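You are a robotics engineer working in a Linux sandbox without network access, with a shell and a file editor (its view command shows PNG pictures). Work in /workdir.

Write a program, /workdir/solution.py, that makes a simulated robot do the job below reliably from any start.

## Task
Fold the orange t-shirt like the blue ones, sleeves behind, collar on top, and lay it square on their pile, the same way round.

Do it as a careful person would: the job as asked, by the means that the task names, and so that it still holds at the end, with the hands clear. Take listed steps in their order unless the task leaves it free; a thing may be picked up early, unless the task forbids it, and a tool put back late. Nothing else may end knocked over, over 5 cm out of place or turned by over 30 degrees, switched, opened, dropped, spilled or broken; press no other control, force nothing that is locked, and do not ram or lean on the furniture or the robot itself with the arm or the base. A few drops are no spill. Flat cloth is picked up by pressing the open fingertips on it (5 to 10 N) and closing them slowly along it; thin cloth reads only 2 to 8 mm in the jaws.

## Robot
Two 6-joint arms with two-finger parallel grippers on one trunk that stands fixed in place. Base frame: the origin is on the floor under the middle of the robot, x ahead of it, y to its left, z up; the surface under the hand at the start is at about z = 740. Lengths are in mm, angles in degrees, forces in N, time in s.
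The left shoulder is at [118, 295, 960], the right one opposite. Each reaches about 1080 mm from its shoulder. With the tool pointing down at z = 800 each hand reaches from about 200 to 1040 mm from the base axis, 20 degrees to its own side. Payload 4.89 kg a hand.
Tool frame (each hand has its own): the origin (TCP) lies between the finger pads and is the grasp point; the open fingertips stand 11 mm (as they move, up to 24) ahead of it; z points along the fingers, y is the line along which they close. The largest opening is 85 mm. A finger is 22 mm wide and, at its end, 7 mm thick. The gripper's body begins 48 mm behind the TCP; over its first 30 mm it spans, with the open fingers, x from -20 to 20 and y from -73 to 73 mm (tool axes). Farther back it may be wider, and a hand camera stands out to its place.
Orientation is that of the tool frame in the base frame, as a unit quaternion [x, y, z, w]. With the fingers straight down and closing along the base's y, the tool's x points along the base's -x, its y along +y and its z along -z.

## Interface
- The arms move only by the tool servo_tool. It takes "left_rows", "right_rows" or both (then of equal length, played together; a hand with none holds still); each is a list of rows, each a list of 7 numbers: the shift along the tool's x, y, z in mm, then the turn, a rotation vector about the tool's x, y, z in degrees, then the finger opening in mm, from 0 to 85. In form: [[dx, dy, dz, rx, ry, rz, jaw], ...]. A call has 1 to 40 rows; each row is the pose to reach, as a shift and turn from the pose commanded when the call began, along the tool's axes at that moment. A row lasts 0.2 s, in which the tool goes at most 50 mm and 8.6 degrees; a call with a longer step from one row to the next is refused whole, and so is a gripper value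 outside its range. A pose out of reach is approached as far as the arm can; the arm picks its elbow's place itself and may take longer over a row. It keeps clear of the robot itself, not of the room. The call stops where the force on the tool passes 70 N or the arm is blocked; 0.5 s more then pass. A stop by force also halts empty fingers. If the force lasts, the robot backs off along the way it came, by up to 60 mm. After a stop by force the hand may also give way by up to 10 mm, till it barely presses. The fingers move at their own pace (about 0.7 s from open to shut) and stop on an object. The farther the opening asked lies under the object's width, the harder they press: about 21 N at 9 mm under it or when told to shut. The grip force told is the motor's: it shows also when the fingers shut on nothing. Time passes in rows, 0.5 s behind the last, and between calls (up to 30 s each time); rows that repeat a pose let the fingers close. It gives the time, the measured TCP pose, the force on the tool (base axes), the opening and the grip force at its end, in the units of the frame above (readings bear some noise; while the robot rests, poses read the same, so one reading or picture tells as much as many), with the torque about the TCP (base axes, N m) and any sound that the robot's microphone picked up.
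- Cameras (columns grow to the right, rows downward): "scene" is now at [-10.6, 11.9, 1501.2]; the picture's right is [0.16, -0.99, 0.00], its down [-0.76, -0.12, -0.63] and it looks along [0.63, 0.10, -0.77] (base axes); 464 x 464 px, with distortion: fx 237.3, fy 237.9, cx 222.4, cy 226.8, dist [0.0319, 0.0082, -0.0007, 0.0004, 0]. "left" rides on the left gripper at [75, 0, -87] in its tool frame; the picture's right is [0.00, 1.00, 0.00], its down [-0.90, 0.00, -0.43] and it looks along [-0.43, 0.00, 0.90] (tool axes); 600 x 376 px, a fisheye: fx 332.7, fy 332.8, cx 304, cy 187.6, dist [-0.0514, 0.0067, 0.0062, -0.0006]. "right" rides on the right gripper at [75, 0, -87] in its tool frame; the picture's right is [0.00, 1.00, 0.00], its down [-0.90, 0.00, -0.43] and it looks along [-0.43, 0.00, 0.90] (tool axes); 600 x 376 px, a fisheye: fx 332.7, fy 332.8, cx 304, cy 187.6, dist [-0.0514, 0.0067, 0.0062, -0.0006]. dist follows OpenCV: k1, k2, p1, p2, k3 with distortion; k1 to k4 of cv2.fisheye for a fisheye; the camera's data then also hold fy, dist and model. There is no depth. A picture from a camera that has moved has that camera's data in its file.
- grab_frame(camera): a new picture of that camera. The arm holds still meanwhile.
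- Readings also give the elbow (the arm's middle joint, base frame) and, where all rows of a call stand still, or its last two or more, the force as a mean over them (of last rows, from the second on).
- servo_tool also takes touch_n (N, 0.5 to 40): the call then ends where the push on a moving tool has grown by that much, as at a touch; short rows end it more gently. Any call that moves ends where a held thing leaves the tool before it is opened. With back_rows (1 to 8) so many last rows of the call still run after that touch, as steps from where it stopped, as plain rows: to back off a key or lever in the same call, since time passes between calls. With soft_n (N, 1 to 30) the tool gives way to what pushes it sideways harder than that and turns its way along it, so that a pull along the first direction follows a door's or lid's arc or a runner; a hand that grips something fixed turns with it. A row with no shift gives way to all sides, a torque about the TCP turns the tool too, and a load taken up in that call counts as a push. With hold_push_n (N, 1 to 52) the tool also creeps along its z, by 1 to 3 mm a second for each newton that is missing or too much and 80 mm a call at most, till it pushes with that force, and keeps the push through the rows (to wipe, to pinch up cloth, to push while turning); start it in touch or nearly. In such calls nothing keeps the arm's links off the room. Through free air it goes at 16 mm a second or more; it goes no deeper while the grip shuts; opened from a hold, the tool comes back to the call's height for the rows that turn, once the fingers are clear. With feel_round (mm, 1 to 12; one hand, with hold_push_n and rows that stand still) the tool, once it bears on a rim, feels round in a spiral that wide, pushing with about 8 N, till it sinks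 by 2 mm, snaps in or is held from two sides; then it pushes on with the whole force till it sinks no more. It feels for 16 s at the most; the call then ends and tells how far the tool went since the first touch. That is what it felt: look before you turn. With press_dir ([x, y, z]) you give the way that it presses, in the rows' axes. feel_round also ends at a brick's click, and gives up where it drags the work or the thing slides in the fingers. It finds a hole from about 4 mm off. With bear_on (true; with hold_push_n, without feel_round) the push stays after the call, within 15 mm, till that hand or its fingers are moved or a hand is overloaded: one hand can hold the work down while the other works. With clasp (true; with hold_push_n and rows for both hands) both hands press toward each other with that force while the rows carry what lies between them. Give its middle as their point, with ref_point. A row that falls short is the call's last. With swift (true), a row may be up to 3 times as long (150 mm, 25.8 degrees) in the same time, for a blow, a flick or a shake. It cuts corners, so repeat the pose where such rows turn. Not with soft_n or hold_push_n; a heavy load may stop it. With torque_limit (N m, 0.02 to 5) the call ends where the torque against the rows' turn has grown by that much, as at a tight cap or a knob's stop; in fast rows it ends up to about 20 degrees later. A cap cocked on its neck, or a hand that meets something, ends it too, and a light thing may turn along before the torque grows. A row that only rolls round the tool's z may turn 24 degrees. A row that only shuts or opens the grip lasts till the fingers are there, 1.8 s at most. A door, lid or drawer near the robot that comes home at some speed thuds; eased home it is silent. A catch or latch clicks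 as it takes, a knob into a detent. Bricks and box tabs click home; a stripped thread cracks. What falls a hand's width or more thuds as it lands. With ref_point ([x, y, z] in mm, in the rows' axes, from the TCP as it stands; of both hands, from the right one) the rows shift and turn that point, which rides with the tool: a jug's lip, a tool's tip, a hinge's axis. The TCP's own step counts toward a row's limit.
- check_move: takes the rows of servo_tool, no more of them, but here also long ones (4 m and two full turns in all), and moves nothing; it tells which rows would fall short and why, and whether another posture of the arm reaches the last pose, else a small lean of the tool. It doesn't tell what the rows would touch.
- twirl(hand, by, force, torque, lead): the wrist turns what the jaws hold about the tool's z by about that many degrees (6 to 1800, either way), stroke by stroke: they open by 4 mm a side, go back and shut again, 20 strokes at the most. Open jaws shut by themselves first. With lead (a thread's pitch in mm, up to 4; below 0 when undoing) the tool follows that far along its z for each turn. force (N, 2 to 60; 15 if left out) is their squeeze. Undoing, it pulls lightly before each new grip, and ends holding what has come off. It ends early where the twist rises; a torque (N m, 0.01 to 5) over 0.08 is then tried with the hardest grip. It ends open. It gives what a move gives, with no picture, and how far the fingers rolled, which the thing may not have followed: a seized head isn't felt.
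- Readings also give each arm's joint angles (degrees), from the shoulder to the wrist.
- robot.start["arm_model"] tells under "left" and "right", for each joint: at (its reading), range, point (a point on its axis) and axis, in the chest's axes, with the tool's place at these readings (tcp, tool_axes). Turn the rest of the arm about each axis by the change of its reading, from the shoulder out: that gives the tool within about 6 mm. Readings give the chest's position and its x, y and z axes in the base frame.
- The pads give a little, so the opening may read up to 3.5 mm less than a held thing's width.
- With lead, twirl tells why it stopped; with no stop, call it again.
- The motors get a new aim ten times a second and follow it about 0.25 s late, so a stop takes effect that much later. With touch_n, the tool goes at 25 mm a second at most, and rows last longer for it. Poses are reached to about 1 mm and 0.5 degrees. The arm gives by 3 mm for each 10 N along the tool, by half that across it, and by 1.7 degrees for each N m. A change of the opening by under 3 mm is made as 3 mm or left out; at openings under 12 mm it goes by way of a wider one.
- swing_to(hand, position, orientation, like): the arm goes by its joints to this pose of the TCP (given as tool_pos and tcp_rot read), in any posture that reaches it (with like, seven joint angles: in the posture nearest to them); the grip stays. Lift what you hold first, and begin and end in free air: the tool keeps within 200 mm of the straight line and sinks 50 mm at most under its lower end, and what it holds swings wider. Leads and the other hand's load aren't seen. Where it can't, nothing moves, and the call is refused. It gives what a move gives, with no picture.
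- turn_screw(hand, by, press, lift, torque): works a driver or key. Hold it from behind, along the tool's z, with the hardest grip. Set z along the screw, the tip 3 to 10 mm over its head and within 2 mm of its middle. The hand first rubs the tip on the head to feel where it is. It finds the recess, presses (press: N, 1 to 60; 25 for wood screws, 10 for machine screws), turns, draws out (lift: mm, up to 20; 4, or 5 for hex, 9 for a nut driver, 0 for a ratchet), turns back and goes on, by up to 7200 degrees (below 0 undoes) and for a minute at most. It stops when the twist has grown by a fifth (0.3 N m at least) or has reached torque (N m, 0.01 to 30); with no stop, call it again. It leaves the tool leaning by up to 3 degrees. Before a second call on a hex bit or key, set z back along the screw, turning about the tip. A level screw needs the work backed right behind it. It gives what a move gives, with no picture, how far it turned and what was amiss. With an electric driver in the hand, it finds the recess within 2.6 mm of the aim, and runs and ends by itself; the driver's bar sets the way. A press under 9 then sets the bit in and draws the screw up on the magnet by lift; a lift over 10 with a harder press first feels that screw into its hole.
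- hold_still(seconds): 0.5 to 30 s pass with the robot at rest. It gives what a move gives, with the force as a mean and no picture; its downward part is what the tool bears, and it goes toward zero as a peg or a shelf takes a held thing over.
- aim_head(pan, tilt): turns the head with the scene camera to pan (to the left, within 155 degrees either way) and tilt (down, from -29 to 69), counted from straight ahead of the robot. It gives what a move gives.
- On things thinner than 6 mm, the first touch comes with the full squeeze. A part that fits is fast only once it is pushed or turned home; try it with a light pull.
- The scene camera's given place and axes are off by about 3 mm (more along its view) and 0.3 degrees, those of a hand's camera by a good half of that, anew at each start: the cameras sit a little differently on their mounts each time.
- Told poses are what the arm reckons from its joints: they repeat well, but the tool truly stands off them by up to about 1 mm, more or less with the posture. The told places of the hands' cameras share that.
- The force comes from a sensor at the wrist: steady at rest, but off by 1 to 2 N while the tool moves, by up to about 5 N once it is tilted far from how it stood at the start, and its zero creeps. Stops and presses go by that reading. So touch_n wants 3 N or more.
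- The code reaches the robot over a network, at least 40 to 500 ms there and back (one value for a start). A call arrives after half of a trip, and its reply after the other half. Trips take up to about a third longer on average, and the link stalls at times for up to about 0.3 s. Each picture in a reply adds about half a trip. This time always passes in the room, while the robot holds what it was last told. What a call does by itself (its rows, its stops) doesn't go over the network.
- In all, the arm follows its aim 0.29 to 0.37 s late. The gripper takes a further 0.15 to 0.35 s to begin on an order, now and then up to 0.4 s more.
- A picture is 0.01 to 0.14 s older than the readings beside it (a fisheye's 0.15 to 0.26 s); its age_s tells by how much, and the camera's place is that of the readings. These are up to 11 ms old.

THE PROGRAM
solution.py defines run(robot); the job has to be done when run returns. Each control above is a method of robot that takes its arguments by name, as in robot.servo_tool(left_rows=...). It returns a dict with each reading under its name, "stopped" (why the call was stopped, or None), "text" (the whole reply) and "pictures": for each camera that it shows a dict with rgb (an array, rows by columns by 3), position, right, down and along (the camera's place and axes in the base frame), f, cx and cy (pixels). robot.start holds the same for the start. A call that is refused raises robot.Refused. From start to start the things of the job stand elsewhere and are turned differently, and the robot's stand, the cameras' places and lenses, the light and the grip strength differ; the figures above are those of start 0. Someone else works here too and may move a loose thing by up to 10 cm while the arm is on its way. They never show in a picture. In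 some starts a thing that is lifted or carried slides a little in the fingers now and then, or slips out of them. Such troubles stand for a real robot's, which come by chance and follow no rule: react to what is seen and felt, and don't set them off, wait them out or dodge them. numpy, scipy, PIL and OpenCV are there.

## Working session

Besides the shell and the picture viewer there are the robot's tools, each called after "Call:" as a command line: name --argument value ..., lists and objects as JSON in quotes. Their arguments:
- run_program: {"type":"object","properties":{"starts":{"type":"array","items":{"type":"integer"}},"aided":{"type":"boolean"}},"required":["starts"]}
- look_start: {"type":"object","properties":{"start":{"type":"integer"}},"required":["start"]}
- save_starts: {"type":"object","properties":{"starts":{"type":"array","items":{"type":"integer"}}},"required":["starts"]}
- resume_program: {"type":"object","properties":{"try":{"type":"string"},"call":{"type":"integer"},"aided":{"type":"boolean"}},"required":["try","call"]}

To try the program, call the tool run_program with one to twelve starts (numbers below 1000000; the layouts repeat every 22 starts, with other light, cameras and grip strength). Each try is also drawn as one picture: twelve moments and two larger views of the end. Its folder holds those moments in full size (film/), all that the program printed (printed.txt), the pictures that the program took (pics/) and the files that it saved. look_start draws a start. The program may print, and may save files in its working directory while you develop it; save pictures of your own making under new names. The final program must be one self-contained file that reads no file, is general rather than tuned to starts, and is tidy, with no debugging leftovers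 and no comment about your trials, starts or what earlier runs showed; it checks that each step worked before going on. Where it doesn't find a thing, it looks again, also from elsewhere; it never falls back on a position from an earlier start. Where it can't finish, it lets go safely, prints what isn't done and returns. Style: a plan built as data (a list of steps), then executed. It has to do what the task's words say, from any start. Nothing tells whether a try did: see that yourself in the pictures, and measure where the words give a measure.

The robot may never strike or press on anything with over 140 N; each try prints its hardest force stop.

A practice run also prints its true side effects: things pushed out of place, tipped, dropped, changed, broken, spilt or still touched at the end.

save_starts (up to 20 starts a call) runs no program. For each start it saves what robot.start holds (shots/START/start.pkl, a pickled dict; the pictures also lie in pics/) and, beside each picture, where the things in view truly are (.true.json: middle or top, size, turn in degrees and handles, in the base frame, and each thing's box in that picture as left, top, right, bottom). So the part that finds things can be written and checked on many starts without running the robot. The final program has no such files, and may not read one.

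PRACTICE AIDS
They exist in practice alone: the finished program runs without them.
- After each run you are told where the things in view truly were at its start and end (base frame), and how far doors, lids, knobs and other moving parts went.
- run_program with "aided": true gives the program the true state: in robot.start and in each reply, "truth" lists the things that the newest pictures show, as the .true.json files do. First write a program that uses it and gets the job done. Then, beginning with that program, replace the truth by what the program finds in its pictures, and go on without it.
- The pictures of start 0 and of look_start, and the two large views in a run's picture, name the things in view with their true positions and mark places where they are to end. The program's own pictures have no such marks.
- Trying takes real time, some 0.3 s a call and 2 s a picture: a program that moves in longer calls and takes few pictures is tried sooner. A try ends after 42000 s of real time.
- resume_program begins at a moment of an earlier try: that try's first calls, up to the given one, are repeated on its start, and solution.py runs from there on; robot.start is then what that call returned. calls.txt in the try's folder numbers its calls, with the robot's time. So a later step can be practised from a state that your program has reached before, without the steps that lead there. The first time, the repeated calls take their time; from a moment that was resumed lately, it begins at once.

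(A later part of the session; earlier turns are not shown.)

```bash
cd /workdir; cat dev/a_base.py dev/b_see.py dev/c_shirt.py
```

```text
from collections import namedtuple
from contextlib import suppress
from functools import partial
from itertools import combinations, product

import cv2
import numpy as np
from scipy import ndimage, optimize
from scipy.spatial import cKDTree
from scipy.spatial.transform import Rotation

HANDS = ("left", "right")
OTHER = {"left": "right", "right": "left"}


class Setback(Exception):
    """A step did not work, but it can be tried again."""


class Spoilt(Setback):
    """The shirt has lost its shape and has to be opened out anew."""


def unit(v):
    v = np.asarray(v, float)
    return v / (np.linalg.norm(v, axis=-1, keepdims=True) + 1e-9)


def heading(v):
    return float(np.degrees(np.arctan2(v[1], v[0])))


def direction(degrees):
    return np.array([np.cos(np.radians(degrees)), np.sin(np.radians(degrees))])


def left_of(v):
    return np.array([-v[1], v[0]])


def wrap(degrees, period=360.0):
    return (degrees + period / 2) % period - period / 2


# ---------------------------------------------------------------- arms
# A pose is [x, y, z, yaw, lean x, lean y, jaw]. Its place is that of the shut
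# fingertips; the lean (degrees) is the way that the fingers point off the vertical.

TIP = 24.0
UPPER_ARM, FOREARM, WRIST_SIDE, WRIST_LINK, HAND_LENGTH = 425.0, 392.0, 134.0, 100.0, 242.0
DECK_FRONT, DECK_Z = 170.0, 798.0
FINGERS_DOWN = Rotation.from_quat([0, 1, 0, 0])


def pose(xy, z, yaw=0.0, lean=(0.0, 0.0), jaw=0.0):
    return np.array([xy[0], xy[1], z, yaw, lean[0], lean[1], jaw], float)


def changed(p, xy=None, z=None, yaw=None, lean=None, jaw=None):
    p = np.array(p, float)
    for where, value in ((slice(0, 2), xy), (2, z), (3, yaw), (slice(4, 6), lean), (6, jaw)):
        if value is not None:
            p[where] = value
    return p


def raised(p, by):
    return changed(p, z=p[2] + by)


def length_of(paths):
    return max(map(len, paths.values()))


def turn_of(p):
    p = np.asarray(p, float)
    zero = np.zeros_like(p[..., 3])
    lean = Rotation.from_rotvec(np.stack([p[..., 5], -p[..., 4], zero], -1), degrees=True)
    return lean * Rotation.from_rotvec(np.stack([zero, zero, p[..., 3]], -1), degrees=True) * FINGERS_DOWN


def tip_drop(p):
    """How far the lowest edge of the fingertips lies under the pose's place."""
    axes = turn_of(p).as_matrix()
    ahead = np.interp(p[6], [0, 15, 30, 45, 60, 85], [24.2, 24.5, 23.7, 22.0, 18.6, 11.0]) - TIP
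    return -ahead * axes[2, 2] + 11 * abs(axes[2, 0]) + (p[6] / 2 + 7) * abs(axes[2, 1])


class Arm:
    """The geometry of one arm, for planning."""

    def __init__(self, start, hand):
        self.side = 1.0 if hand == "left" else -1.0
        self.base = np.array(start["arm_model"][hand]["point"][0]) + start["chest position"]

    def solve(self, poses):
        """Spare reach (mm; under 0 is out of reach) and balls that cover the links, the fingertips last."""
        poses = np.atleast_2d(poses)
        axes = turn_of(poses).as_matrix()
        tx, ty, tz = axes[:, :, 0], axes[:, :, 1], axes[:, :, 2]
        tcp = poses[:, :3] - TIP * tz
        wrist = tcp - HAND_LENGTH * tz
        d = wrist - self.base
        radius = np.maximum(np.hypot(d[:, 0], d[:, 1]), WRIST_SIDE + 1)
        pan = np.arctan2(d[:, 1], d[:, 0]) + self.side * np.arcsin(WRIST_SIDE / radius)
        out = np.stack([np.cos(pan), np.sin(pan), 0 * pan], -1)
        across = np.stack([-np.sin(pan), np.cos(pan), 0 * pan], -1)
        link = np.cross(tz, across)
        bend = np.linalg.norm(link, axis=1)
        link /= bend[:, None] + 1e-9
        knuckle = wrist - WRIST_LINK * link
        u, v = ((knuckle - self.base) * out).sum(1), knuckle[:, 2] - self.base[2]
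        span = np.hypot(u, v)
        roll = np.degrees(np.arctan2((np.cross(link, tx) * tz).sum(1), -(link * tx).sum(1)))
        rough = poses[:, 3] - np.degrees(pan)
        roll = rough + wrap(roll - rough)
        spare = np.min([UPPER_ARM + FOREARM - 8 - span, span - 150, u - 60, (168 - abs(roll)) * 5, (bend - 0.4) * 500], 0)
        rise = np.arctan2(v, u) + np.arccos(np.clip((span**2 + UPPER_ARM**2 - FOREARM**2) / (2 * span * UPPER_ARM), -1, 1))
        elbow = self.base + UPPER_ARM * (out * np.cos(rise)[:, None] + np.outer(np.sin(rise), [0, 0, 1]))
        inward, spread = -self.side * across, poses[:, 6:] / 2 + 4
        chains = [(self.base + 138 * inward, elbow + 138 * inward, 6, 66),
                  (elbow, knuckle - 127 * inward, 8, 52),
                  (knuckle - 140 * inward, knuckle, 4, 48),
                  (knuckle - 20 * link, wrist, 4, 48),
                  (wrist - 20 * tz, tcp - 105 * tz, 5, 45),
                  (tcp - 87 * tz + 40 * tx, tcp - 87 * tz + 68 * tx, 2, 26),
                  (tcp - 62 * tz - 46 * ty, tcp - 62 * tz + 46 * ty, 4, 24),
                  (tcp - 28 * tz - ty * (spread + 12), tcp - 28 * tz + ty * (spread + 12), 2, 21),
                  (tcp - ty * spread, tcp + ty * spread, 2, 18)]
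        centres = np.stack([a + (b - a) * s for a, b, n, _ in chains for s in np.linspace(0, 1, n)], 1)
        radii = np.array([r for _, _, n, r in chains for _ in range(n)], float)
        hand = centres[:, -15:]
        off_arm = np.linalg.norm(hand[:, :, None] - centres[:, None, :4], axis=3).min(2) - radii[0] - 18
        off_deck = np.hypot(np.maximum(hand[..., 0] - DECK_FRONT, 0), np.maximum(hand[..., 2] - DECK_Z, 0))
        return np.minimum(spare, 2 * (np.minimum(off_arm, off_deck) - radii[-15:]).min(1)), centres, radii

    def outward(self, poses):
        return unit(np.asarray(poses)[..., :2] - self.base[:2])

    def facing(self, poses):
        """About the heading of the arm at these poses."""
        x, y = (poses[:, :2] - self.base[:2]).T
        return np.degrees(np.arctan2(y, x) + self.side * np.arcsin(WRIST_SIDE / np.maximum(np.hypot(x, y), 200)))


class Hands:
    """Moves the hands through poses given in the base frame."""

    def __init__(self, robot):
        self.robot, self.reading = robot, robot.start
        self.arm = {h: Arm(robot.start, h) for h in HANDS}
        self.at, self.aim = {}, {}
        for h in HANDS:
            self.take_reading(h, 0.0, 0.0 if self.reading[h + "_gripper_force"] > 3 else min(self.width(h), 85.0))

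    def measured(self, hand):
        return np.array(self.reading[hand + "_tool_pos"], float), Rotation.from_quat(self.reading[hand + "_tcp_rot"])

    def width(self, hand):
        return self.reading[hand + "_width"]

    def has_cloth(self, hand):
        return self.width(hand) > 0.8

    def force(self, hand):
        return np.array(self.reading[hand + "_wrist_force"], float)

    def take_reading(self, hand, near_yaw, jaw):
        tcp, turn = self.aim[hand] = self.measured(hand)
        z = turn.apply([0, 0, 1])
        p = pose(tcp + TIP * z, tcp[2] + TIP * z[2], 0, unit(z[:2]) * np.degrees(np.arccos(min(-z[2], 1))), jaw)
        yaw = -(turn_of(p).inv() * turn).as_rotvec(degrees=True)[2]
        self.at[hand] = changed(p, yaw=near_yaw + wrap(yaw - near_yaw))

    def rows_through(self, paths, pace):
        """The paths cut into rows of at most `pace` mm, the hands keeping step."""
        rows = {h: [self.at[h]] for h in paths}
        turn_step = 22.0 if np.max(pace) > 45 else 7.5
        for i, step in enumerate(np.broadcast_to(pace, length_of(paths))):
            legs = {h: (rows[h][-1], path[min(i, len(path) - 1)]) for h, path in paths.items()}
            n = max(max(np.linalg.norm((b - a)[:3]) / step, np.linalg.norm((b - a)[3:6]) / turn_step) for a, b in legs.values())
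            n = max(1, int(np.ceil(n - 1e-6)))
            while any(np.degrees((t[:-1].inv() * t[1:]).magnitude().max()) > 1.1 * turn_step
                      for t in (turn_of(np.linspace(a, b, n + 1)) for a, b in legs.values())):
                n += 1
            for h, (a, b) in legs.items():
                rows[h] += list(np.linspace(a, b, n + 1)[1:])
        return {h: np.array(r[1:]) for h, r in rows.items()}

    def follow(self, paths, pace=45.0, **options):
        """Plays the paths, going on after a harmless halt; returns why the robot stopped short, or None."""
        rows = self.rows_through(paths, pace)
        if np.max(pace) > 45:
            options["swift"] = True
        while True:
            batch = {h: r[:40] for h, r in rows.items()}
            self.reading = self.robot.servo_tool(**{h + "_rows": self.as_steps(h, r) for h, r in batch.items()}, **options)
            stopped, errors = self.reading["stopped"], np.max([self.errors(h, r) for h, r in batch.items()], 0)
            halted = stopped or errors[-1] > 15
            last = np.argmin(errors) if halted else len(errors) - 1
            for h, r in batch.items():
                if halted:
                    self.take_reading(h, r[last, 3], r[last, 6])
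                else:
                    self.settle(h, r[last])
            harmless = not stopped or "left the tool" in stopped and all(map(self.has_cloth, paths))
            if not harmless or errors[last] > 25:
                return stopped or "a hand fell short of its pose"
            if last + 1 == length_of(rows):
                return None
            rows = self.rows_through({h: r[last + 1:] for h, r in rows.items()}, np.max(pace))

    def as_steps(self, hand, rows):
        """Poses as shifts and turns from the commanded pose, along the tool's axes."""
        turns, back = turn_of(rows), self.aim[hand][1].inv()
        shifts = back.apply(rows[:, :3] - TIP * turns.apply([0, 0, 1]) - self.aim[hand][0])
        return np.column_stack([shifts, (back * turns).as_rotvec(degrees=True), np.clip(rows[:, 6], 0, 85)]).round(3).tolist()

    def errors(self, hand, rows):
        """How far the hand is from each of these poses, less what the arm gives under its load."""
        tcp, turn = self.measured(hand)
        return (np.linalg.norm(rows[:, :3] - tcp - TIP * turn.apply([0, 0, 1]), axis=1) - 0.6 * np.linalg.norm(self.force(hand))
                + np.degrees((turn_of(rows).inv() * turn).magnitude()) + 0.02 * abs(rows[:, 6] - self.width(hand)))

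    def settle(self, hand, row):
        """Keeps track of the commanded pose, from which the next rows count."""
        (tcp, turn), wanted_turn = self.measured(hand), turn_of(row)
        wanted = row[:3] - TIP * wanted_turn.apply([0, 0, 1])
        trust = 0.6 if np.linalg.norm(self.force(hand)) < 2.5 else 0.0
        slip = Rotation.from_rotvec(trust * (wanted_turn.inv() * turn).as_rotvec())
        self.at[hand], self.aim[hand] = row.copy(), (wanted + trust * (tcp - wanted), wanted_turn * slip)


# ---------------------------------------------------------------- seeing
# Pictures are redrawn as maps: views from straight above onto a level plane.

CELL = 2.0
MAP_ORIGIN = np.array([1500.0, 1100.0])
MAP_SHAPE = (750, 1100)


def to_place(cells):
    """Base-frame x, y of map cells given as (column, row)."""
    return MAP_ORIGIN - CELL * np.asarray(cells, float)[..., ::-1]


def to_cell(places):
    return ((MAP_ORIGIN - np.asarray(places, float)[..., :2]) / CELL)[..., ::-1]


MAP_PLACES = to_place(np.stack(np.meshgrid(np.arange(MAP_SHAPE[1]), np.arange(MAP_SHAPE[0])), -1)).astype(np.float32)


def value_at(image, places):
    columns, rows = np.moveaxis(to_cell(places), -1, 0)
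    return ndimage.map_coordinates(image.astype(np.float32, copy=False), [rows, columns], float, order=1, mode="nearest")


def project(picture, points):
    """Pixels of base-frame points; points behind the camera fall outside the picture."""
    d = np.asarray(points) - np.asarray(picture["position"], np.float32)
    x, y, z = (d @ np.asarray(picture[axis], np.float32) for axis in ("right", "down", "along"))
    k = [float(c) for c in picture.get("dist", [])] + [0.0] * 5
    if picture.get("model") == "fisheye":
        r = np.hypot(x, y) + 1e-6
        t = np.arctan2(r, z)
        t2 = t * t
        scale = t * (1 + t2 * (k[0] + t2 * (k[1] + t2 * (k[2] + t2 * k[3])))) / r
        u, v = x * scale, y * scale
    else:
        a, b = np.clip(x / np.maximum(z, 1), -3, 3), np.clip(y / np.maximum(z, 1), -3, 3)
        r2 = a * a + b * b
        scale = 1 + r2 * (k[0] + r2 * (k[1] + r2 * k[4]))
        u = a * scale + 2 * k[2] * a * b + k[3] * (r2 + 2 * a * a)
        v = b * scale + k[2] * (r2 + 2 * b * b) + 2 * k[3] * a * b
    pixels = np.stack([picture["cx"] + picture["f"] * u, picture["cy"] + picture.get("fy", picture["f"]) * v], -1)
    return np.where((z > 1)[..., None], pixels, -100).astype(np.float32)


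def blobs(mask, least):
    """The connected parts of a mask of at least that many square mm, the largest first."""
    _, labels, stats, _ = cv2.connectedComponentsWithStats(mask.astype(np.uint8))
    order = 1 + np.argsort(-stats[1:, cv2.CC_STAT_AREA])
    return [labels == i for i in order if stats[i, cv2.CC_STAT_AREA] * CELL**2 >= least]


def disc(radius):
    n = int(round(radius / CELL))
    return cv2.getStructuringElement(cv2.MORPH_ELLIPSE, (2 * n + 1, 2 * n + 1))


def outline(mask):
    """The border of a mask, anticlockwise, as places 2 mm apart."""
    contours, _ = cv2.findContours(mask.astype(np.uint8), cv2.RETR_EXTERNAL, cv2.CHAIN_APPROX_NONE)
    ring = ndimage.gaussian_filter1d(to_place(max(contours, key=cv2.contourArea)[:, 0]), 1.5, axis=0, mode="wrap")
    return resample(np.vstack([ring, ring[:1]]), 2.0)


def way_into(mask, place):
    """From a place near the border of a mask, the direction in which most of it lies."""
    rays = MAP_PLACES[mask] - place
    return unit(rays[np.linalg.norm(rays, axis=1) < 45].sum(0))


def resample(line, step):
    run = np.r_[0, np.cumsum(np.linalg.norm(np.diff(line, axis=0), axis=1))]
    at = np.arange(0, run[-1], step)
    return np.column_stack([np.interp(at, run, column) for column in np.transpose(line)])


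class Frame:
    """A place on the table with a direction, and the size of a rectangle about it."""

    def __init__(self, origin, ahead, size=(0.0, 0.0)):
        self.origin, self.ahead, self.size = np.array(origin, float), unit(ahead), np.array(size, float)
        self.left = left_of(self.ahead)
        self.axes = np.array([self.ahead, self.left])

    def local(self, places):
        return (np.asarray(places)[..., :2] - self.origin) @ self.axes.T

    def place(self, local):
        return self.origin + np.asarray(local, float) @ self.axes

    def depth(self, places):
        """How far places lie inside the rectangle."""
        return np.min(self.size / 2 - abs(self.local(places)), axis=-1)

    def corners(self):
        return self.place(self.size / 2 * [(1, 1), (1, -1), (-1, -1), (-1, 1)])

    def rim(self):
        return resample(self.corners()[[0, 1, 2, 3, 0]], 2.0)

    def axis_along(self, way):
        return max((self.ahead, self.left, -self.ahead, -self.left), key=lambda axis: axis @ way)

    def between(self, low, high):
        return Frame(self.place(np.add(low, high) / 2), self.ahead, np.subtract(high, low))


class View:
    """One picture as a map at the height z; `balls` are the parts of the robot that may hide it."""

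    def __init__(self, picture, z, balls=None):
        self.picture = picture
        points = np.dstack([MAP_PLACES, np.full(MAP_SHAPE, z, np.float32)])
        pixels = project(picture, points)
        rgb = np.ascontiguousarray(picture["rgb"]).astype(np.float32)
        plain = (np.ptp(rgb, axis=2) < 0.4 * rgb.max(2)) & (rgb.max(2) > 90) & (rgb.max(2) < 250)
        if plain.sum() > 500:
            rgb /= np.median(rgb[plain] / rgb[plain].mean(1, keepdims=True), 0)
        self.rgb = cv2.remap(rgb, pixels, None, cv2.INTER_LINEAR, borderMode=cv2.BORDER_REPLICATE)
        self.seen = cv2.remap(np.ones(rgb.shape[:2], np.uint8), pixels, None, cv2.INTER_NEAREST) > 0
        if balls is not None:
            self.seen &= ~self.hidden(points[2::5, 2::5] - picture["position"], balls[0] - picture["position"], balls[1])
        r, g, b = cv2.split(cv2.GaussianBlur(self.rgb, (0, 0), 0.7))
        self.grey = (r + g + b) / 3
        self.warmth = (r - b) / (r + b + 20)
        self.orange = self.seen & (self.warmth > 0.29) & (r > 1.2 * g)
        if self.orange.any():
            self.orange &= self.warmth > 0.53 * np.median(self.warmth[self.orange])
        self.blue = self.seen & (self.warmth < -0.16) & (b > 1.2 * g)

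    @staticmethod
    def hidden(rays, centres, radii):
        away = np.linalg.norm(centres, axis=1)
        clear = away > radii + 25
        rays = rays / np.linalg.norm(rays, axis=2, keepdims=True)
        hit = (rays @ centres[clear].T > np.sqrt(away[clear] ** 2 - radii[clear] ** 2)).any(2)
        return cv2.resize(hit.astype(np.uint8), MAP_SHAPE[::-1], interpolation=cv2.INTER_NEAREST) > 0


def grown(mask, radius):
    return cv2.dilate(mask.astype(np.uint8), disc(radius)) > 0


def solid(mask, radius):
    """A mask with its gaps and holes filled."""
    return ndimage.binary_fill_holes(cv2.morphologyEx(mask.astype(np.uint8), cv2.MORPH_CLOSE, disc(radius)))


def garment(view, colour):
    """The patch of that colour which is most like a garment on a plain table, or None."""
    best, found = 0.0, None
    for patch in blobs(cv2.morphologyEx(colour.astype(np.uint8), cv2.MORPH_OPEN, disc(6)), 12000)[:12]:
        ring = grown(patch, 50) & ~grown(patch, 20) & view.seen
        score = np.mean(abs(view.warmth[ring]) < 0.1) * np.median(abs(view.warmth[patch])) if ring.any() else 0.0
        if score > max(best, 0.15):
            best, found = score, solid(patch, 20)
    return found


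def find_table(view, garments):
    """The table's rectangle: on each side of the garments, the first long edge that is sharper than a shadow's."""
    usable = (~grown(~view.seen, 12) & ~grown(garments, 30)).astype(np.float32)
    shade = cv2.GaussianBlur(np.log(view.grey + 10), (0, 0), 2.0)
    slope = -np.dstack(np.gradient(shade)) * usable[..., None]
    middle = MAP_PLACES[garments].mean(0)
    near = (np.linalg.norm(MAP_PLACES - middle, axis=2) < 650) & (np.linalg.norm(slope, axis=2) > 0.006)
    places, slopes = MAP_PLACES[near] - middle, np.clip(slope[near], -0.05, 0.05)

    def sharpness(angle):
        return np.sum(np.bincount(((places @ direction(angle) + 700) / 6).astype(int), slopes @ direction(angle)) ** 2)

    frame = Frame(middle, direction(max(np.arange(-60, 60.1, 0.5), key=sharpness)))

    def edge(way, low, high):
        steps = np.arange(np.max((MAP_PLACES[garments] - middle) @ way), 1300.0, CELL)
        grid = middle + steps[:, None, None] * way + np.arange(low, high, 10.0)[:, None] * left_of(way)
        known = value_at(usable, grid) > 0.9
        change = abs(np.ma.median(np.ma.array(value_at(slope @ way, grid), mask=~known), axis=1).filled(0))
        change[known.sum(1) < 12] = 0
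        hits = np.nonzero(change > max(0.01, 0.2 * change.max()))[0]
        if len(hits) == 0:
            return steps[np.nonzero(known.sum(1) >= 12)[0].max(initial=0)]
        return steps[hits[0] + np.argmax(change[hits[0]:hits[0] + 8])]

    far, close = edge(frame.ahead, -500, 500), edge(-frame.ahead, -500, 500)
    left, right = edge(frame.left, 30 - far, close - 30), edge(-frame.left, 30 - close, far - 30)
    return frame.between((-close, -right), (far, left))


def fit_rectangle(border):
    """The rectangle along whose sides most of an outline runs."""
    centre, size, angle = cv2.minAreaRect(border.astype(np.float32))

    def frame(v):
        return Frame(v[:2], direction(v[2]), v[3:])

    guess = np.r_[centre, angle, np.array(size) - 10]
    return frame(optimize.least_squares(lambda v: frame(v).depth(border), guess, loss="soft_l1", f_scale=2.0).x)


def ink(view, mask):
    """Where the white print shows on a garment."""
    inner = ~grown(~mask, 14) & view.seen
    pale = cv2.GaussianBlur(view.rgb.min(2) / (view.rgb.max(2) + 10), (0, 0), 1.0)
    return inner & (pale > np.median(pale[inner]) + 0.15) & (view.grey > np.median(view.grey[inner])) if inner.any() else inner


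def extent(frame, border):
    local = frame.local(border)
    return frame.between(*np.percentile(local, (3, 97), axis=0))


def box_of(border, ahead):
    """The rectangle of an outline, pointing the most nearly along `ahead`."""
    box = fit_rectangle(border)
    return extent(Frame(box.origin, box.axis_along(ahead)), border)


def folded_frame(view, mask):
    """The rectangle of a folded shirt, pointing to its collar: away from the print, which lies by the fold."""
    border, printed = outline(mask), ink(view, mask)
    if printed.sum() * CELL**2 < 300:
        return None
    return box_of(border, border.mean(0) - MAP_PLACES[printed].mean(0))


def print_place(view, mask, frame):
    """How far the print of a folded shirt lies from the collar's end, and how far to the left of the middle."""
    low, high = np.percentile(frame.local(MAP_PLACES[ink(view, mask)]), (2, 98), axis=0)
    return np.array([frame.size[0] / 2 - high[0], (low[1] + high[1]) / 2])


def follow_pile(pile, views):
    """The pile's rectangle, moved off the bare table and onto as much of its outline as the views show past the shirt."""
    blues = [solid(v.blue, 14) for v in views]
    bare = np.any([v.seen & ~solid(blue | grown(v.warmth > 0.2, 10), 4) for v, blue in zip(views, blues)], 0)
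    patches = blobs(np.any(blues, 0) & ~bare & (pile.depth(MAP_PLACES) > -170), 3000)
    rim = MAP_PLACES[np.any(patches, 0) & grown(bare, 2)]
    astray = CELL * ndimage.distance_transform_edt(bare).astype(np.float32)

    def frame(v):
        return Frame(pile.origin + v[:2], direction(heading(pile.ahead) + 25 * np.tanh(v[2] / 50)), pile.size)

    def misfits(v):
        return np.r_[frame(v).depth(rim), value_at(astray, frame(v).place(pile.local(pile.rim()[::5]))), 0.2 * v]

    fits = [optimize.least_squares(misfits, (x, y, 0.0), loss="soft_l1", f_scale=3.0) for x, y in product((0.0, 70.0, -70.0), repeat=2)]
    return frame(min(fits, key=lambda fit: fit.cost).x)


def height_of(places, pictures, heights):
    """The height at which two pictures agree best about these places."""
    def likeness(z):
        points = np.column_stack([places, np.full(len(places), z)])
        a, b = (ndimage.map_coordinates(grey, project(p, points).T[::-1], order=1) for p, grey in zip(pictures, greys))
        return np.nan_to_num(np.corrcoef(a, b)[0, 1])

    greys = [cv2.GaussianBlur(np.mean(p["rgb"], axis=2), (0, 0), 1.2) for p in pictures]
    return max(heights, key=likeness)


# ---------------------------------------------------------------- the shirt's shape
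# The left half of a t-shirt's outline as (ahead, left), counted from the top of the collar.

NECK, COLLAR, SHOULDER, SEAM, UPPER_SLEEVE, SLEEVE_TIP, CUFF, ARMPIT, HEM = HALF_SHIRT = np.array(
    [(-10, 0), (0, 56), (-16, 75), (-47, 148), (-80, 205), (-130, 263), (-215, 207), (-206, 173), (-478, 171)], float)
MIRROR = np.array([1.0, -1.0])
WHOLE_SHIRT = np.vstack([HALF_SHIRT, HALF_SHIRT[::-1] * MIRROR])


def match_stretch(border, stretch):
    """Where a stretch of the pattern best fits an outline: the misfit (mm) and the pattern's frame."""
    pattern, ring = resample(stretch, 6.0) @ [1, 1j], border @ [1, 1j]
    best = (np.inf, None)
    for pull in (0.9, 0.93, 0.96, 1.0, 1.04):
        runs = ring[(np.arange(len(ring))[:, None] + np.round(np.arange(len(pattern)) * 3 * pull).astype(int)) % len(ring)]
        a, b = pattern - pattern.mean(), runs - runs.mean(1, keepdims=True)
        turns = np.exp(1j * np.angle(b @ a.conj()))
        misfits = np.sqrt(np.mean(abs(b - turns[:, None] * a) ** 2, axis=1))
        i = np.argmin(misfits)
        if misfits[i] < best[0]:
            origin = runs[i].mean() - turns[i] * pattern.mean()
            best = (misfits[i], Frame((origin.real, origin.imag), (turns[i].real, turns[i].imag)))
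    return best


def find_shoulder(border):
    """The collar with one spread shoulder and sleeve: the misfit and the pattern's frame."""
    stretch = np.vstack([HALF_SHIRT[:7], (CUFF + ARMPIT) / 2])
    return min(match_stretch(border, stretch), match_stretch(border, stretch[::-1] * MIRROR), key=lambda match: match[0])


def top_edge(left):
    return np.array([np.interp(abs(left), HALF_SHIRT[:6, 1], HALF_SHIRT[:6, 0]), left])


def inset(ahead):
    """How much narrower than the pile a side is folded, since it springs back, most at the hem."""
    return np.interp(ahead, (HEM[0], SLEEVE_TIP[0]), (23, 3))


def pattern(left=np.inf, right=np.inf):
    """The outline of the shirt with its sides folded in for these half widths."""
    ahead, across = resample(WHOLE_SHIRT, 2.0).T
    return np.column_stack([ahead, np.clip(across, inset(ahead) - right, left - inset(ahead))])


def fit_pattern(border, shape, ahead, cut_off):
    """The frame that lays a shape, as `cut_off` leaves it, over an outline; it is turned about as `ahead` tells."""
    shape, tree = resample(shape, 8.0), cKDTree(border)
    middle = shape.mean(0)

    def frame(v):
        about = Frame(border.mean(0) + v[:2], direction(heading(ahead) + v[2] / 4))
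        return Frame(about.place(-middle), about.ahead)

    v = np.zeros(3)
    for reach in (30.0, 6.0):
        v = optimize.least_squares(lambda v: tree.query(cut_off(frame(v).place(shape)))[0], v, loss="cauchy", f_scale=reach).x
    return frame(v)


def crossing(frame, border, axis, at, sign):
    """The outermost place where the border crosses the line at which that coordinate of the frame is `at`."""
    local = frame.local(border)
    return border[np.argmax(sign * local[:, 1 - axis] - 20 * np.maximum(abs(local[:, axis] - at) - 3, 0))]


def outermost(border, way):
    return border[np.argmax(border @ way)]


def nearest(border, place):
    return border[np.argmin(np.linalg.norm(border - place, axis=1))]


def filled(polygon):
    return cv2.fillPoly(np.zeros(MAP_SHAPE, np.uint8), [to_cell(polygon).round().astype(np.int32)], 1) > 0
```

```bash
cd /workdir; cat dev/d_move.py dev/e_work.py
```

```text
# ---------------------------------------------------------------- moving safely

TABLE_Z = 740.0
END_ROOM, SHELF_DEPTH, SHELF_Z = 130.0, 230.0, 1380.0
FAST, HOVER = 110.0, 110.0
HOME = {"left": pose((300, 190), 1290, 0, (6, 0), 85), "right": pose((300, -230), 1290, 0, (6, 0), 85)}
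ASIDE = {"left": pose((360, 340), 1140, jaw=85), "right": pose((320, -580), 1140, jaw=85)}

# Where the fingertips meet, the line along which they close, their opening,
# by how many degrees the line may be off, and the height of what the cloth lies on.
Pinch = namedtuple("Pinch", "place line jaw plays z", defaults=((20,), TABLE_Z))


def least_gaps(one, other):
    """Row by row, the least gap between two sets of balls."""
    (a, ra), (b, rb) = one, other
    squares = (a * a).sum(2)[:, :, None] + (b * b).sum(2)[:, None] - 2 * a @ b.transpose(0, 2, 1)
    return (np.sqrt(np.maximum(squares, 0)) - ra[:, None] - rb).min((1, 2)) - 10


def leaving(p, jaw):
    """The poses by which a hand lets go and draws back."""
    opened = changed(p, jaw=jaw)
    back = opened.copy()
    back[:3] -= 45 * turn_of(p).apply([0, 0, 1])
    return [opened, back, raised(back, 80)]


def bridged(tracks, after):
    """Two tracks with poses put in after that index, so that the hands turn about each other without closing in."""
    a, b = (np.array([t[i] for t in tracks]) for i in (after, after + 1))
    spans = a[0, :2] - a[1, :2], b[0, :2] - b[1, :2]
    turn, between = wrap(heading(spans[1]) - heading(spans[0])), []
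    for s in (1 / 3, 2 / 3):
        pair = a + s * (b - a)
        half = np.interp(s, (0, 1), np.linalg.norm(spans, axis=1)) / 2 * direction(heading(spans[0]) + s * turn)
        pair[:, :2] = pair[:, :2].mean(0) + [half, -half]
        between.append(pair)
    return [list(t[:after + 1]) + [pair[i] for pair in between] + list(t[after + 1:]) for i, t in enumerate(tracks)]


class Mover(Hands):
    """Makes only such moves as keep the arms within reach and clear of each other and the room."""

    def __init__(self, robot):
        super().__init__(robot)
        self.table = self.pile = None
        self.pile_top = TABLE_Z

    def balls(self):
        solved = [self.arm[h].solve(self.at[h]) for h in HANDS]
        return np.vstack([s[1][0] for s in solved]), np.concatenate([s[2] for s in solved])

    def room_for(self, hand, rows, below=True):
        """Row by row, how much one arm has to spare; and its balls."""
        spare, centres, radii = self.arm[hand].solve(rows)
        z, gaps = centres[..., 2], []
        if self.table:
            to_back, to_end = np.moveaxis(self.table.size / 2 - self.table.local(centres), -1, 0)
            gaps += [to_back - radii, np.minimum(to_end, self.table.size[1] - to_end) + END_ROOM - radii,
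                     np.maximum(to_back - SHELF_DEPTH, SHELF_Z - z) - radii]
        bulk = np.where(radii > 46, radii + 30, radii)
        if below:
            gaps.append(3 * (z - TABLE_Z - bulk)[:, :-4])
        if below and self.pile:
            gaps.append(3 * (np.maximum(-self.pile.depth(centres), z - self.pile_top + 6) - bulk))
        return np.min([spare] + [g.min(1) for g in gaps], 0), centres, radii

    def leaning(self, hand, poses):
        """The poses, leant outward as little as will bring them within reach and the wrist off the walls."""
        tries, index = np.unique(np.reshape(poses, (-1, 7)), axis=0, return_inverse=True)
        best, spare = tries.copy(), self.room_for(hand, tries, False)[0]
        for _ in range(28):
            short = np.nonzero((spare < 15) & (spare > -400) & (np.linalg.norm(tries[:, 4:6], axis=1) < 85))[0]
            if len(short) == 0:
                break
            tries[short, 4:6] += 4 * self.arm[hand].outward(tries[short])
            now = self.room_for(hand, tries[short], False)[0]
            better = now > spare[short]
            best[short[better]], spare[short[better]] = tries[short[better]], now[better]
        return best[index.ravel()].reshape(np.shape(poses))

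    def margin(self, paths):
        """The least room along the paths; where the arms stand tight already, only getting tighter counts."""
        rows = self.rows_through(paths, 40.0)
        left, right = (self.room_for(h, np.vstack([self.at[h], rows.get(h, [self.at[h]] * length_of(rows))])) for h in HANDS)
        return min(m[1:].min() - min(m[0] - 3, 0) for m in (left[0], right[0], least_gaps(left[1:], right[1:])))

    def go(self, paths, pace=45.0):
        if self.margin(paths) < 0:
            raise Setback("there is no room for a move")
        why = self.follow(paths, pace)
        if why:
            raise Setback(f"a move stopped short: {why}")

    def travel(self, goals):
        """Brings empty hands to their goals by the shortest of a few routes that is clear."""
        def routes(h):
            here, goal = self.at[h], goals[h]
            high, home = max(here[2], goal[2], TABLE_Z + 250), ASIDE[h]
            thirds = np.linspace(here, goal, 4)[1:3]
            return [self.leaning(h, r + [goal]) for r in (
                list(thirds), [(here + goal) / 2, goal], [here, (here + goal) / 2], [goal, goal], [here, here],
                [changed(here, z=high), changed(goal, z=high)], [changed(p, xy=p[:2] + 90 * self.arm[h].outward(p)) for p in thirds],
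                [(2 * here + home) / 3, (2 * goal + home) / 3], [home, home])]

        options = [dict(zip(goals, choice)) for choice in product(*map(routes, goals))]
        options.sort(key=lambda paths: length_of(self.rows_through(paths, FAST)))
        options.insert(0, {h: [goal] for h, goal in goals.items()})
        for paths in options:
            if self.margin(paths) >= 0:
                return self.go(paths, FAST)
        raise Setback("there is no clear way for the hands")

    def choose(self, options):
        """Of each hand's (cost, path) options, the cheapest set with room to spare: (cost, paths). An idle hand waits aside."""
        known = {}
        for h in HANDS:
            costs, paths = zip(*options.get(h, [(0.0, [ASIDE[h]])]))
            paths = np.array(paths)
            if h in options:
                leant = self.leaning(h, paths)
                costs, paths = costs + 0.2 * np.linalg.norm(leant - paths, axis=2).max(1), leant
            fine = np.concatenate([paths, (paths[:, 1:] + paths[:, :-1]) / 2], 1)
            room, centres, radii = self.room_for(h, fine.reshape(-1, 7))
            room = room.reshape(len(paths), -1).min(1) if h in options else np.array([np.inf])
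            fit = np.nonzero(room > 2)[0]
            known[h] = ((costs + np.maximum(0, 14 - room))[fit], paths[fit], centres.reshape(len(paths), -1, len(radii), 3)[fit], radii)
        (costs_l, paths_l, balls_l, radii_l), (costs_r, paths_r, balls_r, radii_r) = known["left"], known["right"]
        sums, best = costs_l[:, None] + costs_r, (np.inf, None)
        for i, j in (divmod(k, len(costs_r)) for k in np.argsort(sums, axis=None)[:12000]):
            if sums[i, j] >= best[0]:
                break
            if least_gaps((balls_l[i, ::7], radii_l), (balls_r[j, ::7], radii_r)).min() > 4:
                gap = least_gaps((balls_l[i], radii_l), (balls_r[j], radii_r)).min()
                cost = sums[i, j] + max(0.0, 20 - gap)
                if gap > 4 and cost < best[0]:
                    best = (cost, {h: path for h, path in zip(HANDS, (paths_l[i], paths_r[j])) if h in options})
        return best

    def ways_to_pinch(self, hand, pinch):
        facing = heading(self.arm[hand].outward(pinch.place))
        for skew, flip, lean in product(np.r_[0, pinch.plays, np.negative(pinch.plays)], (-90, 90), (0, 15, -15, 30, -30, 42, -42)):
            line = direction(heading(pinch.line) + skew)
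            twist = wrap(heading(line) + flip - facing)
            p = pose(pinch.place + 6 * np.sign(lean) * left_of(line), pinch.z, facing + twist, lean * left_of(line), pinch.jaw)
            yield 0.5 * abs(skew) + 0.012 * lean**2 + 0.1 * abs(lean) + 0.03 * abs(twist), raised(p, tip_drop(p) - 0.5)

    def ways_along(self, hand, start, track, other_track):
        """Ways to follow a track. Its yaws count from the hand's at the start; if it ends open, the hand leaves."""
        arm, path = self.arm[hand], np.array(track)
        jaw, path[-1, 6] = path[-1, 6], 0.0
        wanted, facing = path[:, 3] + start[3], arm.facing(path)
        path[:, 3] = np.clip(wanted, facing - 160, facing + 160)
        outward = arm.outward(path)
        leans = [(0.0, 0.0), (5.0, 20 * outward), (12.0, 38 * outward)]
        if other_track is not None:
            inward = unit(np.array(other_track)[:, :2] - path[:, :2])
            leans += [(2.0, 15 * inward), (6.0, 30 * inward), (9.0, 20 * (inward + outward)), (18.0, 45 * inward)]
        for (cost, lean), share in product(leans, (1.0, 0.5, 0.0) if path[:, 4:6].any() else (1.0,)):
            leant = path.copy()
            leant[:, 4:6] = share * leant[:, 4:6] + lean
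            leant[0, 4:6] = 0.3 * leant[0, 4:6] + 0.7 * start[4:6]
            yield (cost + 0.3 * abs(wanted - path[:, 3]).max() + 24 * (1 - share),
                   np.vstack([leant] + (leaving(leant[-1], jaw) if jaw else [])))

    def plan_pinches(self, jobs):
        """For hands with a pinch and a track each: (cost, paths), each path beginning over and at its pinch."""
        options = {}
        for h, (pinch, track) in jobs.items():
            other_track = jobs[OTHER[h]][1] if OTHER[h] in jobs else None
            starts = [(0.0, self.at[h])] if pinch is None else list(self.ways_to_pinch(h, pinch))
            room = self.room_for(h, np.array([p for _, p in starts]))[0]
            options[h] = [(cost + more, np.vstack([raised(p, HOVER if pinch else 0), p, path]))
                          for (cost, p), spare in zip(starts, room) if spare >= 15 or pinch is None
                          for more, path in self.ways_along(h, p, track, other_track)]
            if not options[h]:
                return np.inf, None
        return self.choose(options)

    def plan(self, jobs):
        """The better way to share one or two jobs between the hands: (cost, paths)."""
        return min((self.plan_pinches(dict(zip(order, jobs))) for order in (HANDS, HANDS[::-1])), key=lambda plan: plan[0])


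# ---------------------------------------------------------------- handling cloth

Sight = namedtuple("Sight", "mask border views z")


def paths_of(plan, purpose):
    if plan[1] is None:
        raise Spoilt(f"the hands cannot reach to {purpose}")
    return plan[1]


def part(paths, first, last=None):
    return {h: path[first:last] for h, path in paths.items()}


class Worker(Mover):
    """Looks at the cloth, pinches it up and lets it go."""

    def __init__(self, robot):
        super().__init__(robot)
        self.holding = set()
        self.sight = self.whereabouts = self.shirt = self.rested = self.pile_print = None
        self.pile_drawn = np.zeros(2)
        self.tried, self.lays, self.near_side, self.on_pile, self.spoilt = [], 0, 1, False, False

    def view(self, camera, z):
        """A picture is older than its readings, so the arms first come to rest."""
        if self.reading is not self.rested:
            self.reading = self.rested = self.robot.hold_still(seconds=0.5)
        return View(self.robot.grab_frame(camera=camera)["pictures"][camera], z, self.balls())

    def viewpoints(self, hand, target):
        usual = heading(self.table.ahead) / 2 - 30 * self.arm[hand].side
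        for turn, (back, height, lean) in product(np.arange(-75, 76, 15), ((250, 500, 11), (170, 500, 5), (340, 450, 20))):
            way = direction(usual + turn)
            yield 0.3 * abs(turn) + abs(back - 250) / 8, [pose(target - back * way, TABLE_Z + height, usual + turn, lean * way, 85)]

    def viewpoints_above(self, hand, target):
        for turn in np.arange(-150, 151, 15):
            yaw = heading(self.arm[hand].outward(target)) + turn
            p = pose(target + 39 * direction(yaw), TABLE_Z + 370, yaw, -17 * direction(yaw), 85)
            yield 0.05 * abs(turn) + np.linalg.norm(self.leaning(hand, p) - p), [p]

    def nearer_hand(self, place):
        return min(HANDS, key=lambda h: np.linalg.norm(place - self.arm[h].base[:2]))

    def views_of(self, target, z, above):
        """Views from the free hands, or the nearer hand's alone from straight above."""
        free, nearer = [h for h in HANDS if h not in self.holding], self.nearer_hand(target)
        options = {nearer: list(self.viewpoints_above(nearer, target))} if above else {h: list(self.viewpoints(h, target)) for h in free}
        paths = self.choose({**options, **{h: [(0.0, [self.at[h]])] for h in self.holding}})[1]
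        self.travel({h: paths.get(h, [ASIDE[h]])[0] if paths else HOME[h] for h in free})
        return [self.view(h, z) for h in options]

    def look(self, z=TABLE_Z + 4, above=False):
        """Looks at the shirt, and once more from a better place if it is not where it was left."""
        for _ in range(3):
            views = self.views_of(self.whereabouts, z, above)
            cloth = np.any([v.orange for v in views], 0) & np.all([v.orange | ~v.seen for v in views], 0)
            patches = blobs(solid(cloth & (self.table.depth(MAP_PLACES) > -10), 4), 5000)
            if not patches:
                self.whereabouts = MAP_PLACES[self.search()[1]].mean(0)
                continue
            self.sight = Sight(patches[0], outline(patches[0]), views, z)
            aimed, self.whereabouts = self.whereabouts, MAP_PLACES[patches[0]].mean(0)
            if np.linalg.norm(aimed - self.whereabouts) < 160 or self.holding:
                return self.sight
        raise Setback("the orange shirt is not to be seen from close by")

    def search(self):
        """Looks round with the head: its view, and in it the orange shirt and the pile."""
        self.travel(HOME)
        for pan in (0, 25, -25):
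            self.robot.aim_head(pan=pan, tilt=50)
            view = self.view("scene", TABLE_Z)
            shirt, pile = garment(view, view.orange), garment(view, view.blue)
            if shirt is not None and (pile is not None or self.pile):
                return view, shirt, pile
        raise Setback("the orange shirt or the blue pile is not to be seen")

    def measure_pile(self, near):
        for _ in range(3):
            views = self.views_of(near, self.pile_top - 10, above=True)
            mask = garment(views[0], views[0].blue)
            if mask is None:
                mask = self.search()[2]
            if mask is None:
                break
            aimed, near = near, MAP_PLACES[mask].mean(0)
            if np.linalg.norm(near - aimed) > 40:
                continue
            if self.pile is None:
                self.pile_top = self.height_under(self.nearer_hand(aimed), views[0], mask)
            view = View(views[0].picture, self.pile_top - 10)
            mask = garment(view, view.blue)
            pile = mask is not None and folded_frame(view, mask)
            if pile:
                self.pile, self.pile_print = pile, print_place(view, mask, pile)
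                return
        raise Setback("the top of the blue pile is not to be made out")

    def height_under(self, hand, view, mask):
        """The height of a patch in a hand's view, from a second view beside it."""
        here = self.at[hand]
        self.travel({hand: changed(here, xy=here[:2] - 110 * self.arm[hand].outward(here))})
        second = self.view(hand, self.pile_top)
        return height_of(MAP_PLACES[~grown(~mask, 16) & second.seen], (view.picture, second.picture), TABLE_Z + np.arange(10.0, 150.0))

    def pile_has_moved(self, views):
        """Follows the pile in views in which the shirt hides some of it."""
        pile = follow_pile(self.pile, views)
        note("follow", self.pile.local(pile.origin).round(), round(heading(pile.ahead) - heading(self.pile.ahead), 1))
        moved = np.linalg.norm(pile.corners() - self.pile.corners(), axis=1).max() > 22
        if moved:
            self.pile = pile
        return moved

    def push_pile(self, shift):
        """Slides the pile along one of its axes, with the open fingertips against the lowest shirt."""
        way = unit(shift)
        edge = self.pile.origin - abs(self.pile.axes @ way) @ self.pile.size / 2 * way

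        def ways(hand):
            facing = heading(self.arm[hand].outward(edge))
            for flip, lean in product((0, 180), (25, 12, 0)):
                twist = wrap(heading(way) + flip - facing)
                p = pose(edge - 48 * way, TABLE_Z + 4, facing + twist, lean * way, 85)
                p = raised(p, tip_drop(p))
                path = np.array([raised(p, HOVER), p, raised(changed(p, xy=edge + shift - 8 * way), HOVER)])
                yield 25 - lean + 0.03 * abs(twist) if self.room_for(hand, path)[0].min() >= 15 else np.inf, path

        plan = min((self.choose({h: list(ways(h))}) for h in HANDS), key=lambda plan: plan[0])
        if plan[1] is None:
            raise Setback("no hand can reach to push the pile")
        (hand, (over, start, end)), = plan[1].items()
        note("push", hand, start.round(), end.round())
        self.travel({**ASIDE, hand: over})
        self.go({hand: [raised(start, 70)]})
        self.follow({hand: [start, changed(end, z=start[2])]}, 20.0, touch_n=30.0)
        back = changed(self.at[hand], xy=self.at[hand][:2] - 35 * way)
        self.follow({hand: [raised(back, 5), raised(back, HOVER)]})
        self.sight = None

    def check_unmoved(self, hand):
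        """From just above a pinch: the cloth must still lie as it did at the last look."""
        view = self.view(hand, self.sight.z)
        near = view.seen & (np.linalg.norm(MAP_PLACES - self.at[hand][:2], axis=2) < 60)
        gone = self.sight.mask & ~grown(solid(view.orange, 10), 10)
        come = view.orange & (view.warmth > 0.45) & ~grown(self.sight.mask, 20)
        note("unmoved", np.sum(gone & near) * 4, np.sum(come & near) * 4)
        if np.sum((gone | come) & near) * CELL**2 > 600:
            self.sight = None
            raise Setback("the shirt has been moved")

    def pinch(self, paths, heaped=False):
        """Presses the open fingertips on the cloth at the start of each path and closes them; a heap is felt for."""
        poses = {h: path[1] for h, path in paths.items() if h not in self.holding}
        self.travel({h: paths[h][0] if h in paths else ASIDE[h] for h in HANDS if h not in self.holding})
        for h in poses:
            self.check_unmoved(h)
        inward = {h: way_into(self.sight.mask, p[:2]) for h, p in poses.items()}
        self.sight, zero = None, {h: self.force(h)[2] for h in poses}
        if heaped:
            self.follow({h: [p] for h, p in poses.items()}, 10.0, touch_n=6.0)
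            poses = {h: self.at[h] for h in poses}
        for push in (6.0, 9.0, 9.0):
            self.go({h: [raised(p, 24), raised(p, 8), p] for h, p in poses.items()})
            pressed = {h: raised(p, np.clip((self.force(h)[2] - zero[h] - push) / 2.1, -3, 10)) for h, p in poses.items()}
            if self.follow({h: [p, changed(p, jaw=0)] for h, p in pressed.items()}):
                self.go({h: [changed(p, jaw=0)] for h, p in pressed.items()})
            self.holding |= {h for h in poses if self.has_cloth(h)}
            poses = {h: changed(p, xy=p[:2] + 9 * inward[h]) for h, p in poses.items() if h not in self.holding}
            if not poses:
                return
            self.go({h: [raised(self.at[h], 24), raised(p, 24)] for h, p in poses.items()})
        raise Setback("the fingers caught no cloth")

    def bring(self, paths, pace=45.0):
        """Moves hands that hold the cloth."""
        try:
            self.go(paths, pace)
        except Setback as setback:
            raise Spoilt(str(setback)) from None
        if not all(map(self.has_cloth, self.holding)):
            raise Spoilt("the cloth slipped out of the fingers")

    def plan_onward(self, *choices):
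        """Paths for hands that hold the cloth, along the first set of tracks that is within reach."""
        for tracks in choices:
            plan = self.plan_pinches({h: (None, track) for h, track in tracks.items()})
            if plan[1]:
                break
        return paths_of(plan, "carry the shirt")

    def let_go(self, paths):
        """Plays the last three poses of the paths: open, draw back, rise."""
        self.holding -= set(paths)
        try:
            self.go(part(paths, -3, -2))
            self.go(part(paths, -2), [20, 45])
        except Setback:
            self.free_hands()

    def free_hands(self):
        """After a setback: lays down what is still held, opens the hands and lifts them clear."""
        self.holding = set(filter(self.has_cloth, self.holding))
        for h in sorted(HANDS, key=lambda h: h in self.holding):
            if h in self.holding and self.at[h][2] > self.pile_top + 60:
                shift = self.open_place(300, 330) - np.mean([self.at[k][:2] for k in self.holding], 0)
                for share in (1.0, 0.6, 0.0):
                    paths = self.plan_pinches({k: (None, [pose(self.at[k][:2] + share * shift, z) for z in (self.at[k][2], self.pile_top + 50)])
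                                               for k in self.holding})[1]
                    if paths and not self.follow(part(paths, 2)):
                        break
            if self.at[h][2] < TABLE_Z + 200 or self.at[h][6] == 0:
                self.follow({h: [changed(self.at[h], jaw=max(self.at[h][6], 40))]})
                for path in (leaving(self.at[h], self.at[h][6]), [raised(self.at[h], 100)]):
                    if self.margin({h: self.leaning(h, path)}) >= 0:
                        self.follow({h: self.leaning(h, path)})
                        break
            if h in self.holding:
                self.holding.remove(h)
                self.tried, self.sight = self.tried[-1:] + [self.at[h][:2]], None
            if self.holding:
                with suppress(Setback):
                    self.travel({h: ASIDE[h]})

    def on_table(self, places, margin=-10.0):
        """The places, with those beyond a margin inside the table's near edge moved onto it."""
        return places + np.outer(np.maximum(margin - self.table.size[0] / 2 - self.table.local(places)[:, 0], 0), self.table.ahead)

    def surface_under(self, place):
        return self.pile_top if self.pile.depth(place) > 0 else TABLE_Z

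    def open_place(self, from_edge, from_pile, least=0.0):
        """A place on the free part of the table: so far from its near edge and left of the pile, and `least` ahead of the robot."""
        place = self.table.place((from_edge - self.table.size[0] / 2, self.table.local(self.pile.corners())[:, 1].max() + from_pile))
        return place + max(0.0, least - place @ self.table.ahead) * self.table.ahead
```

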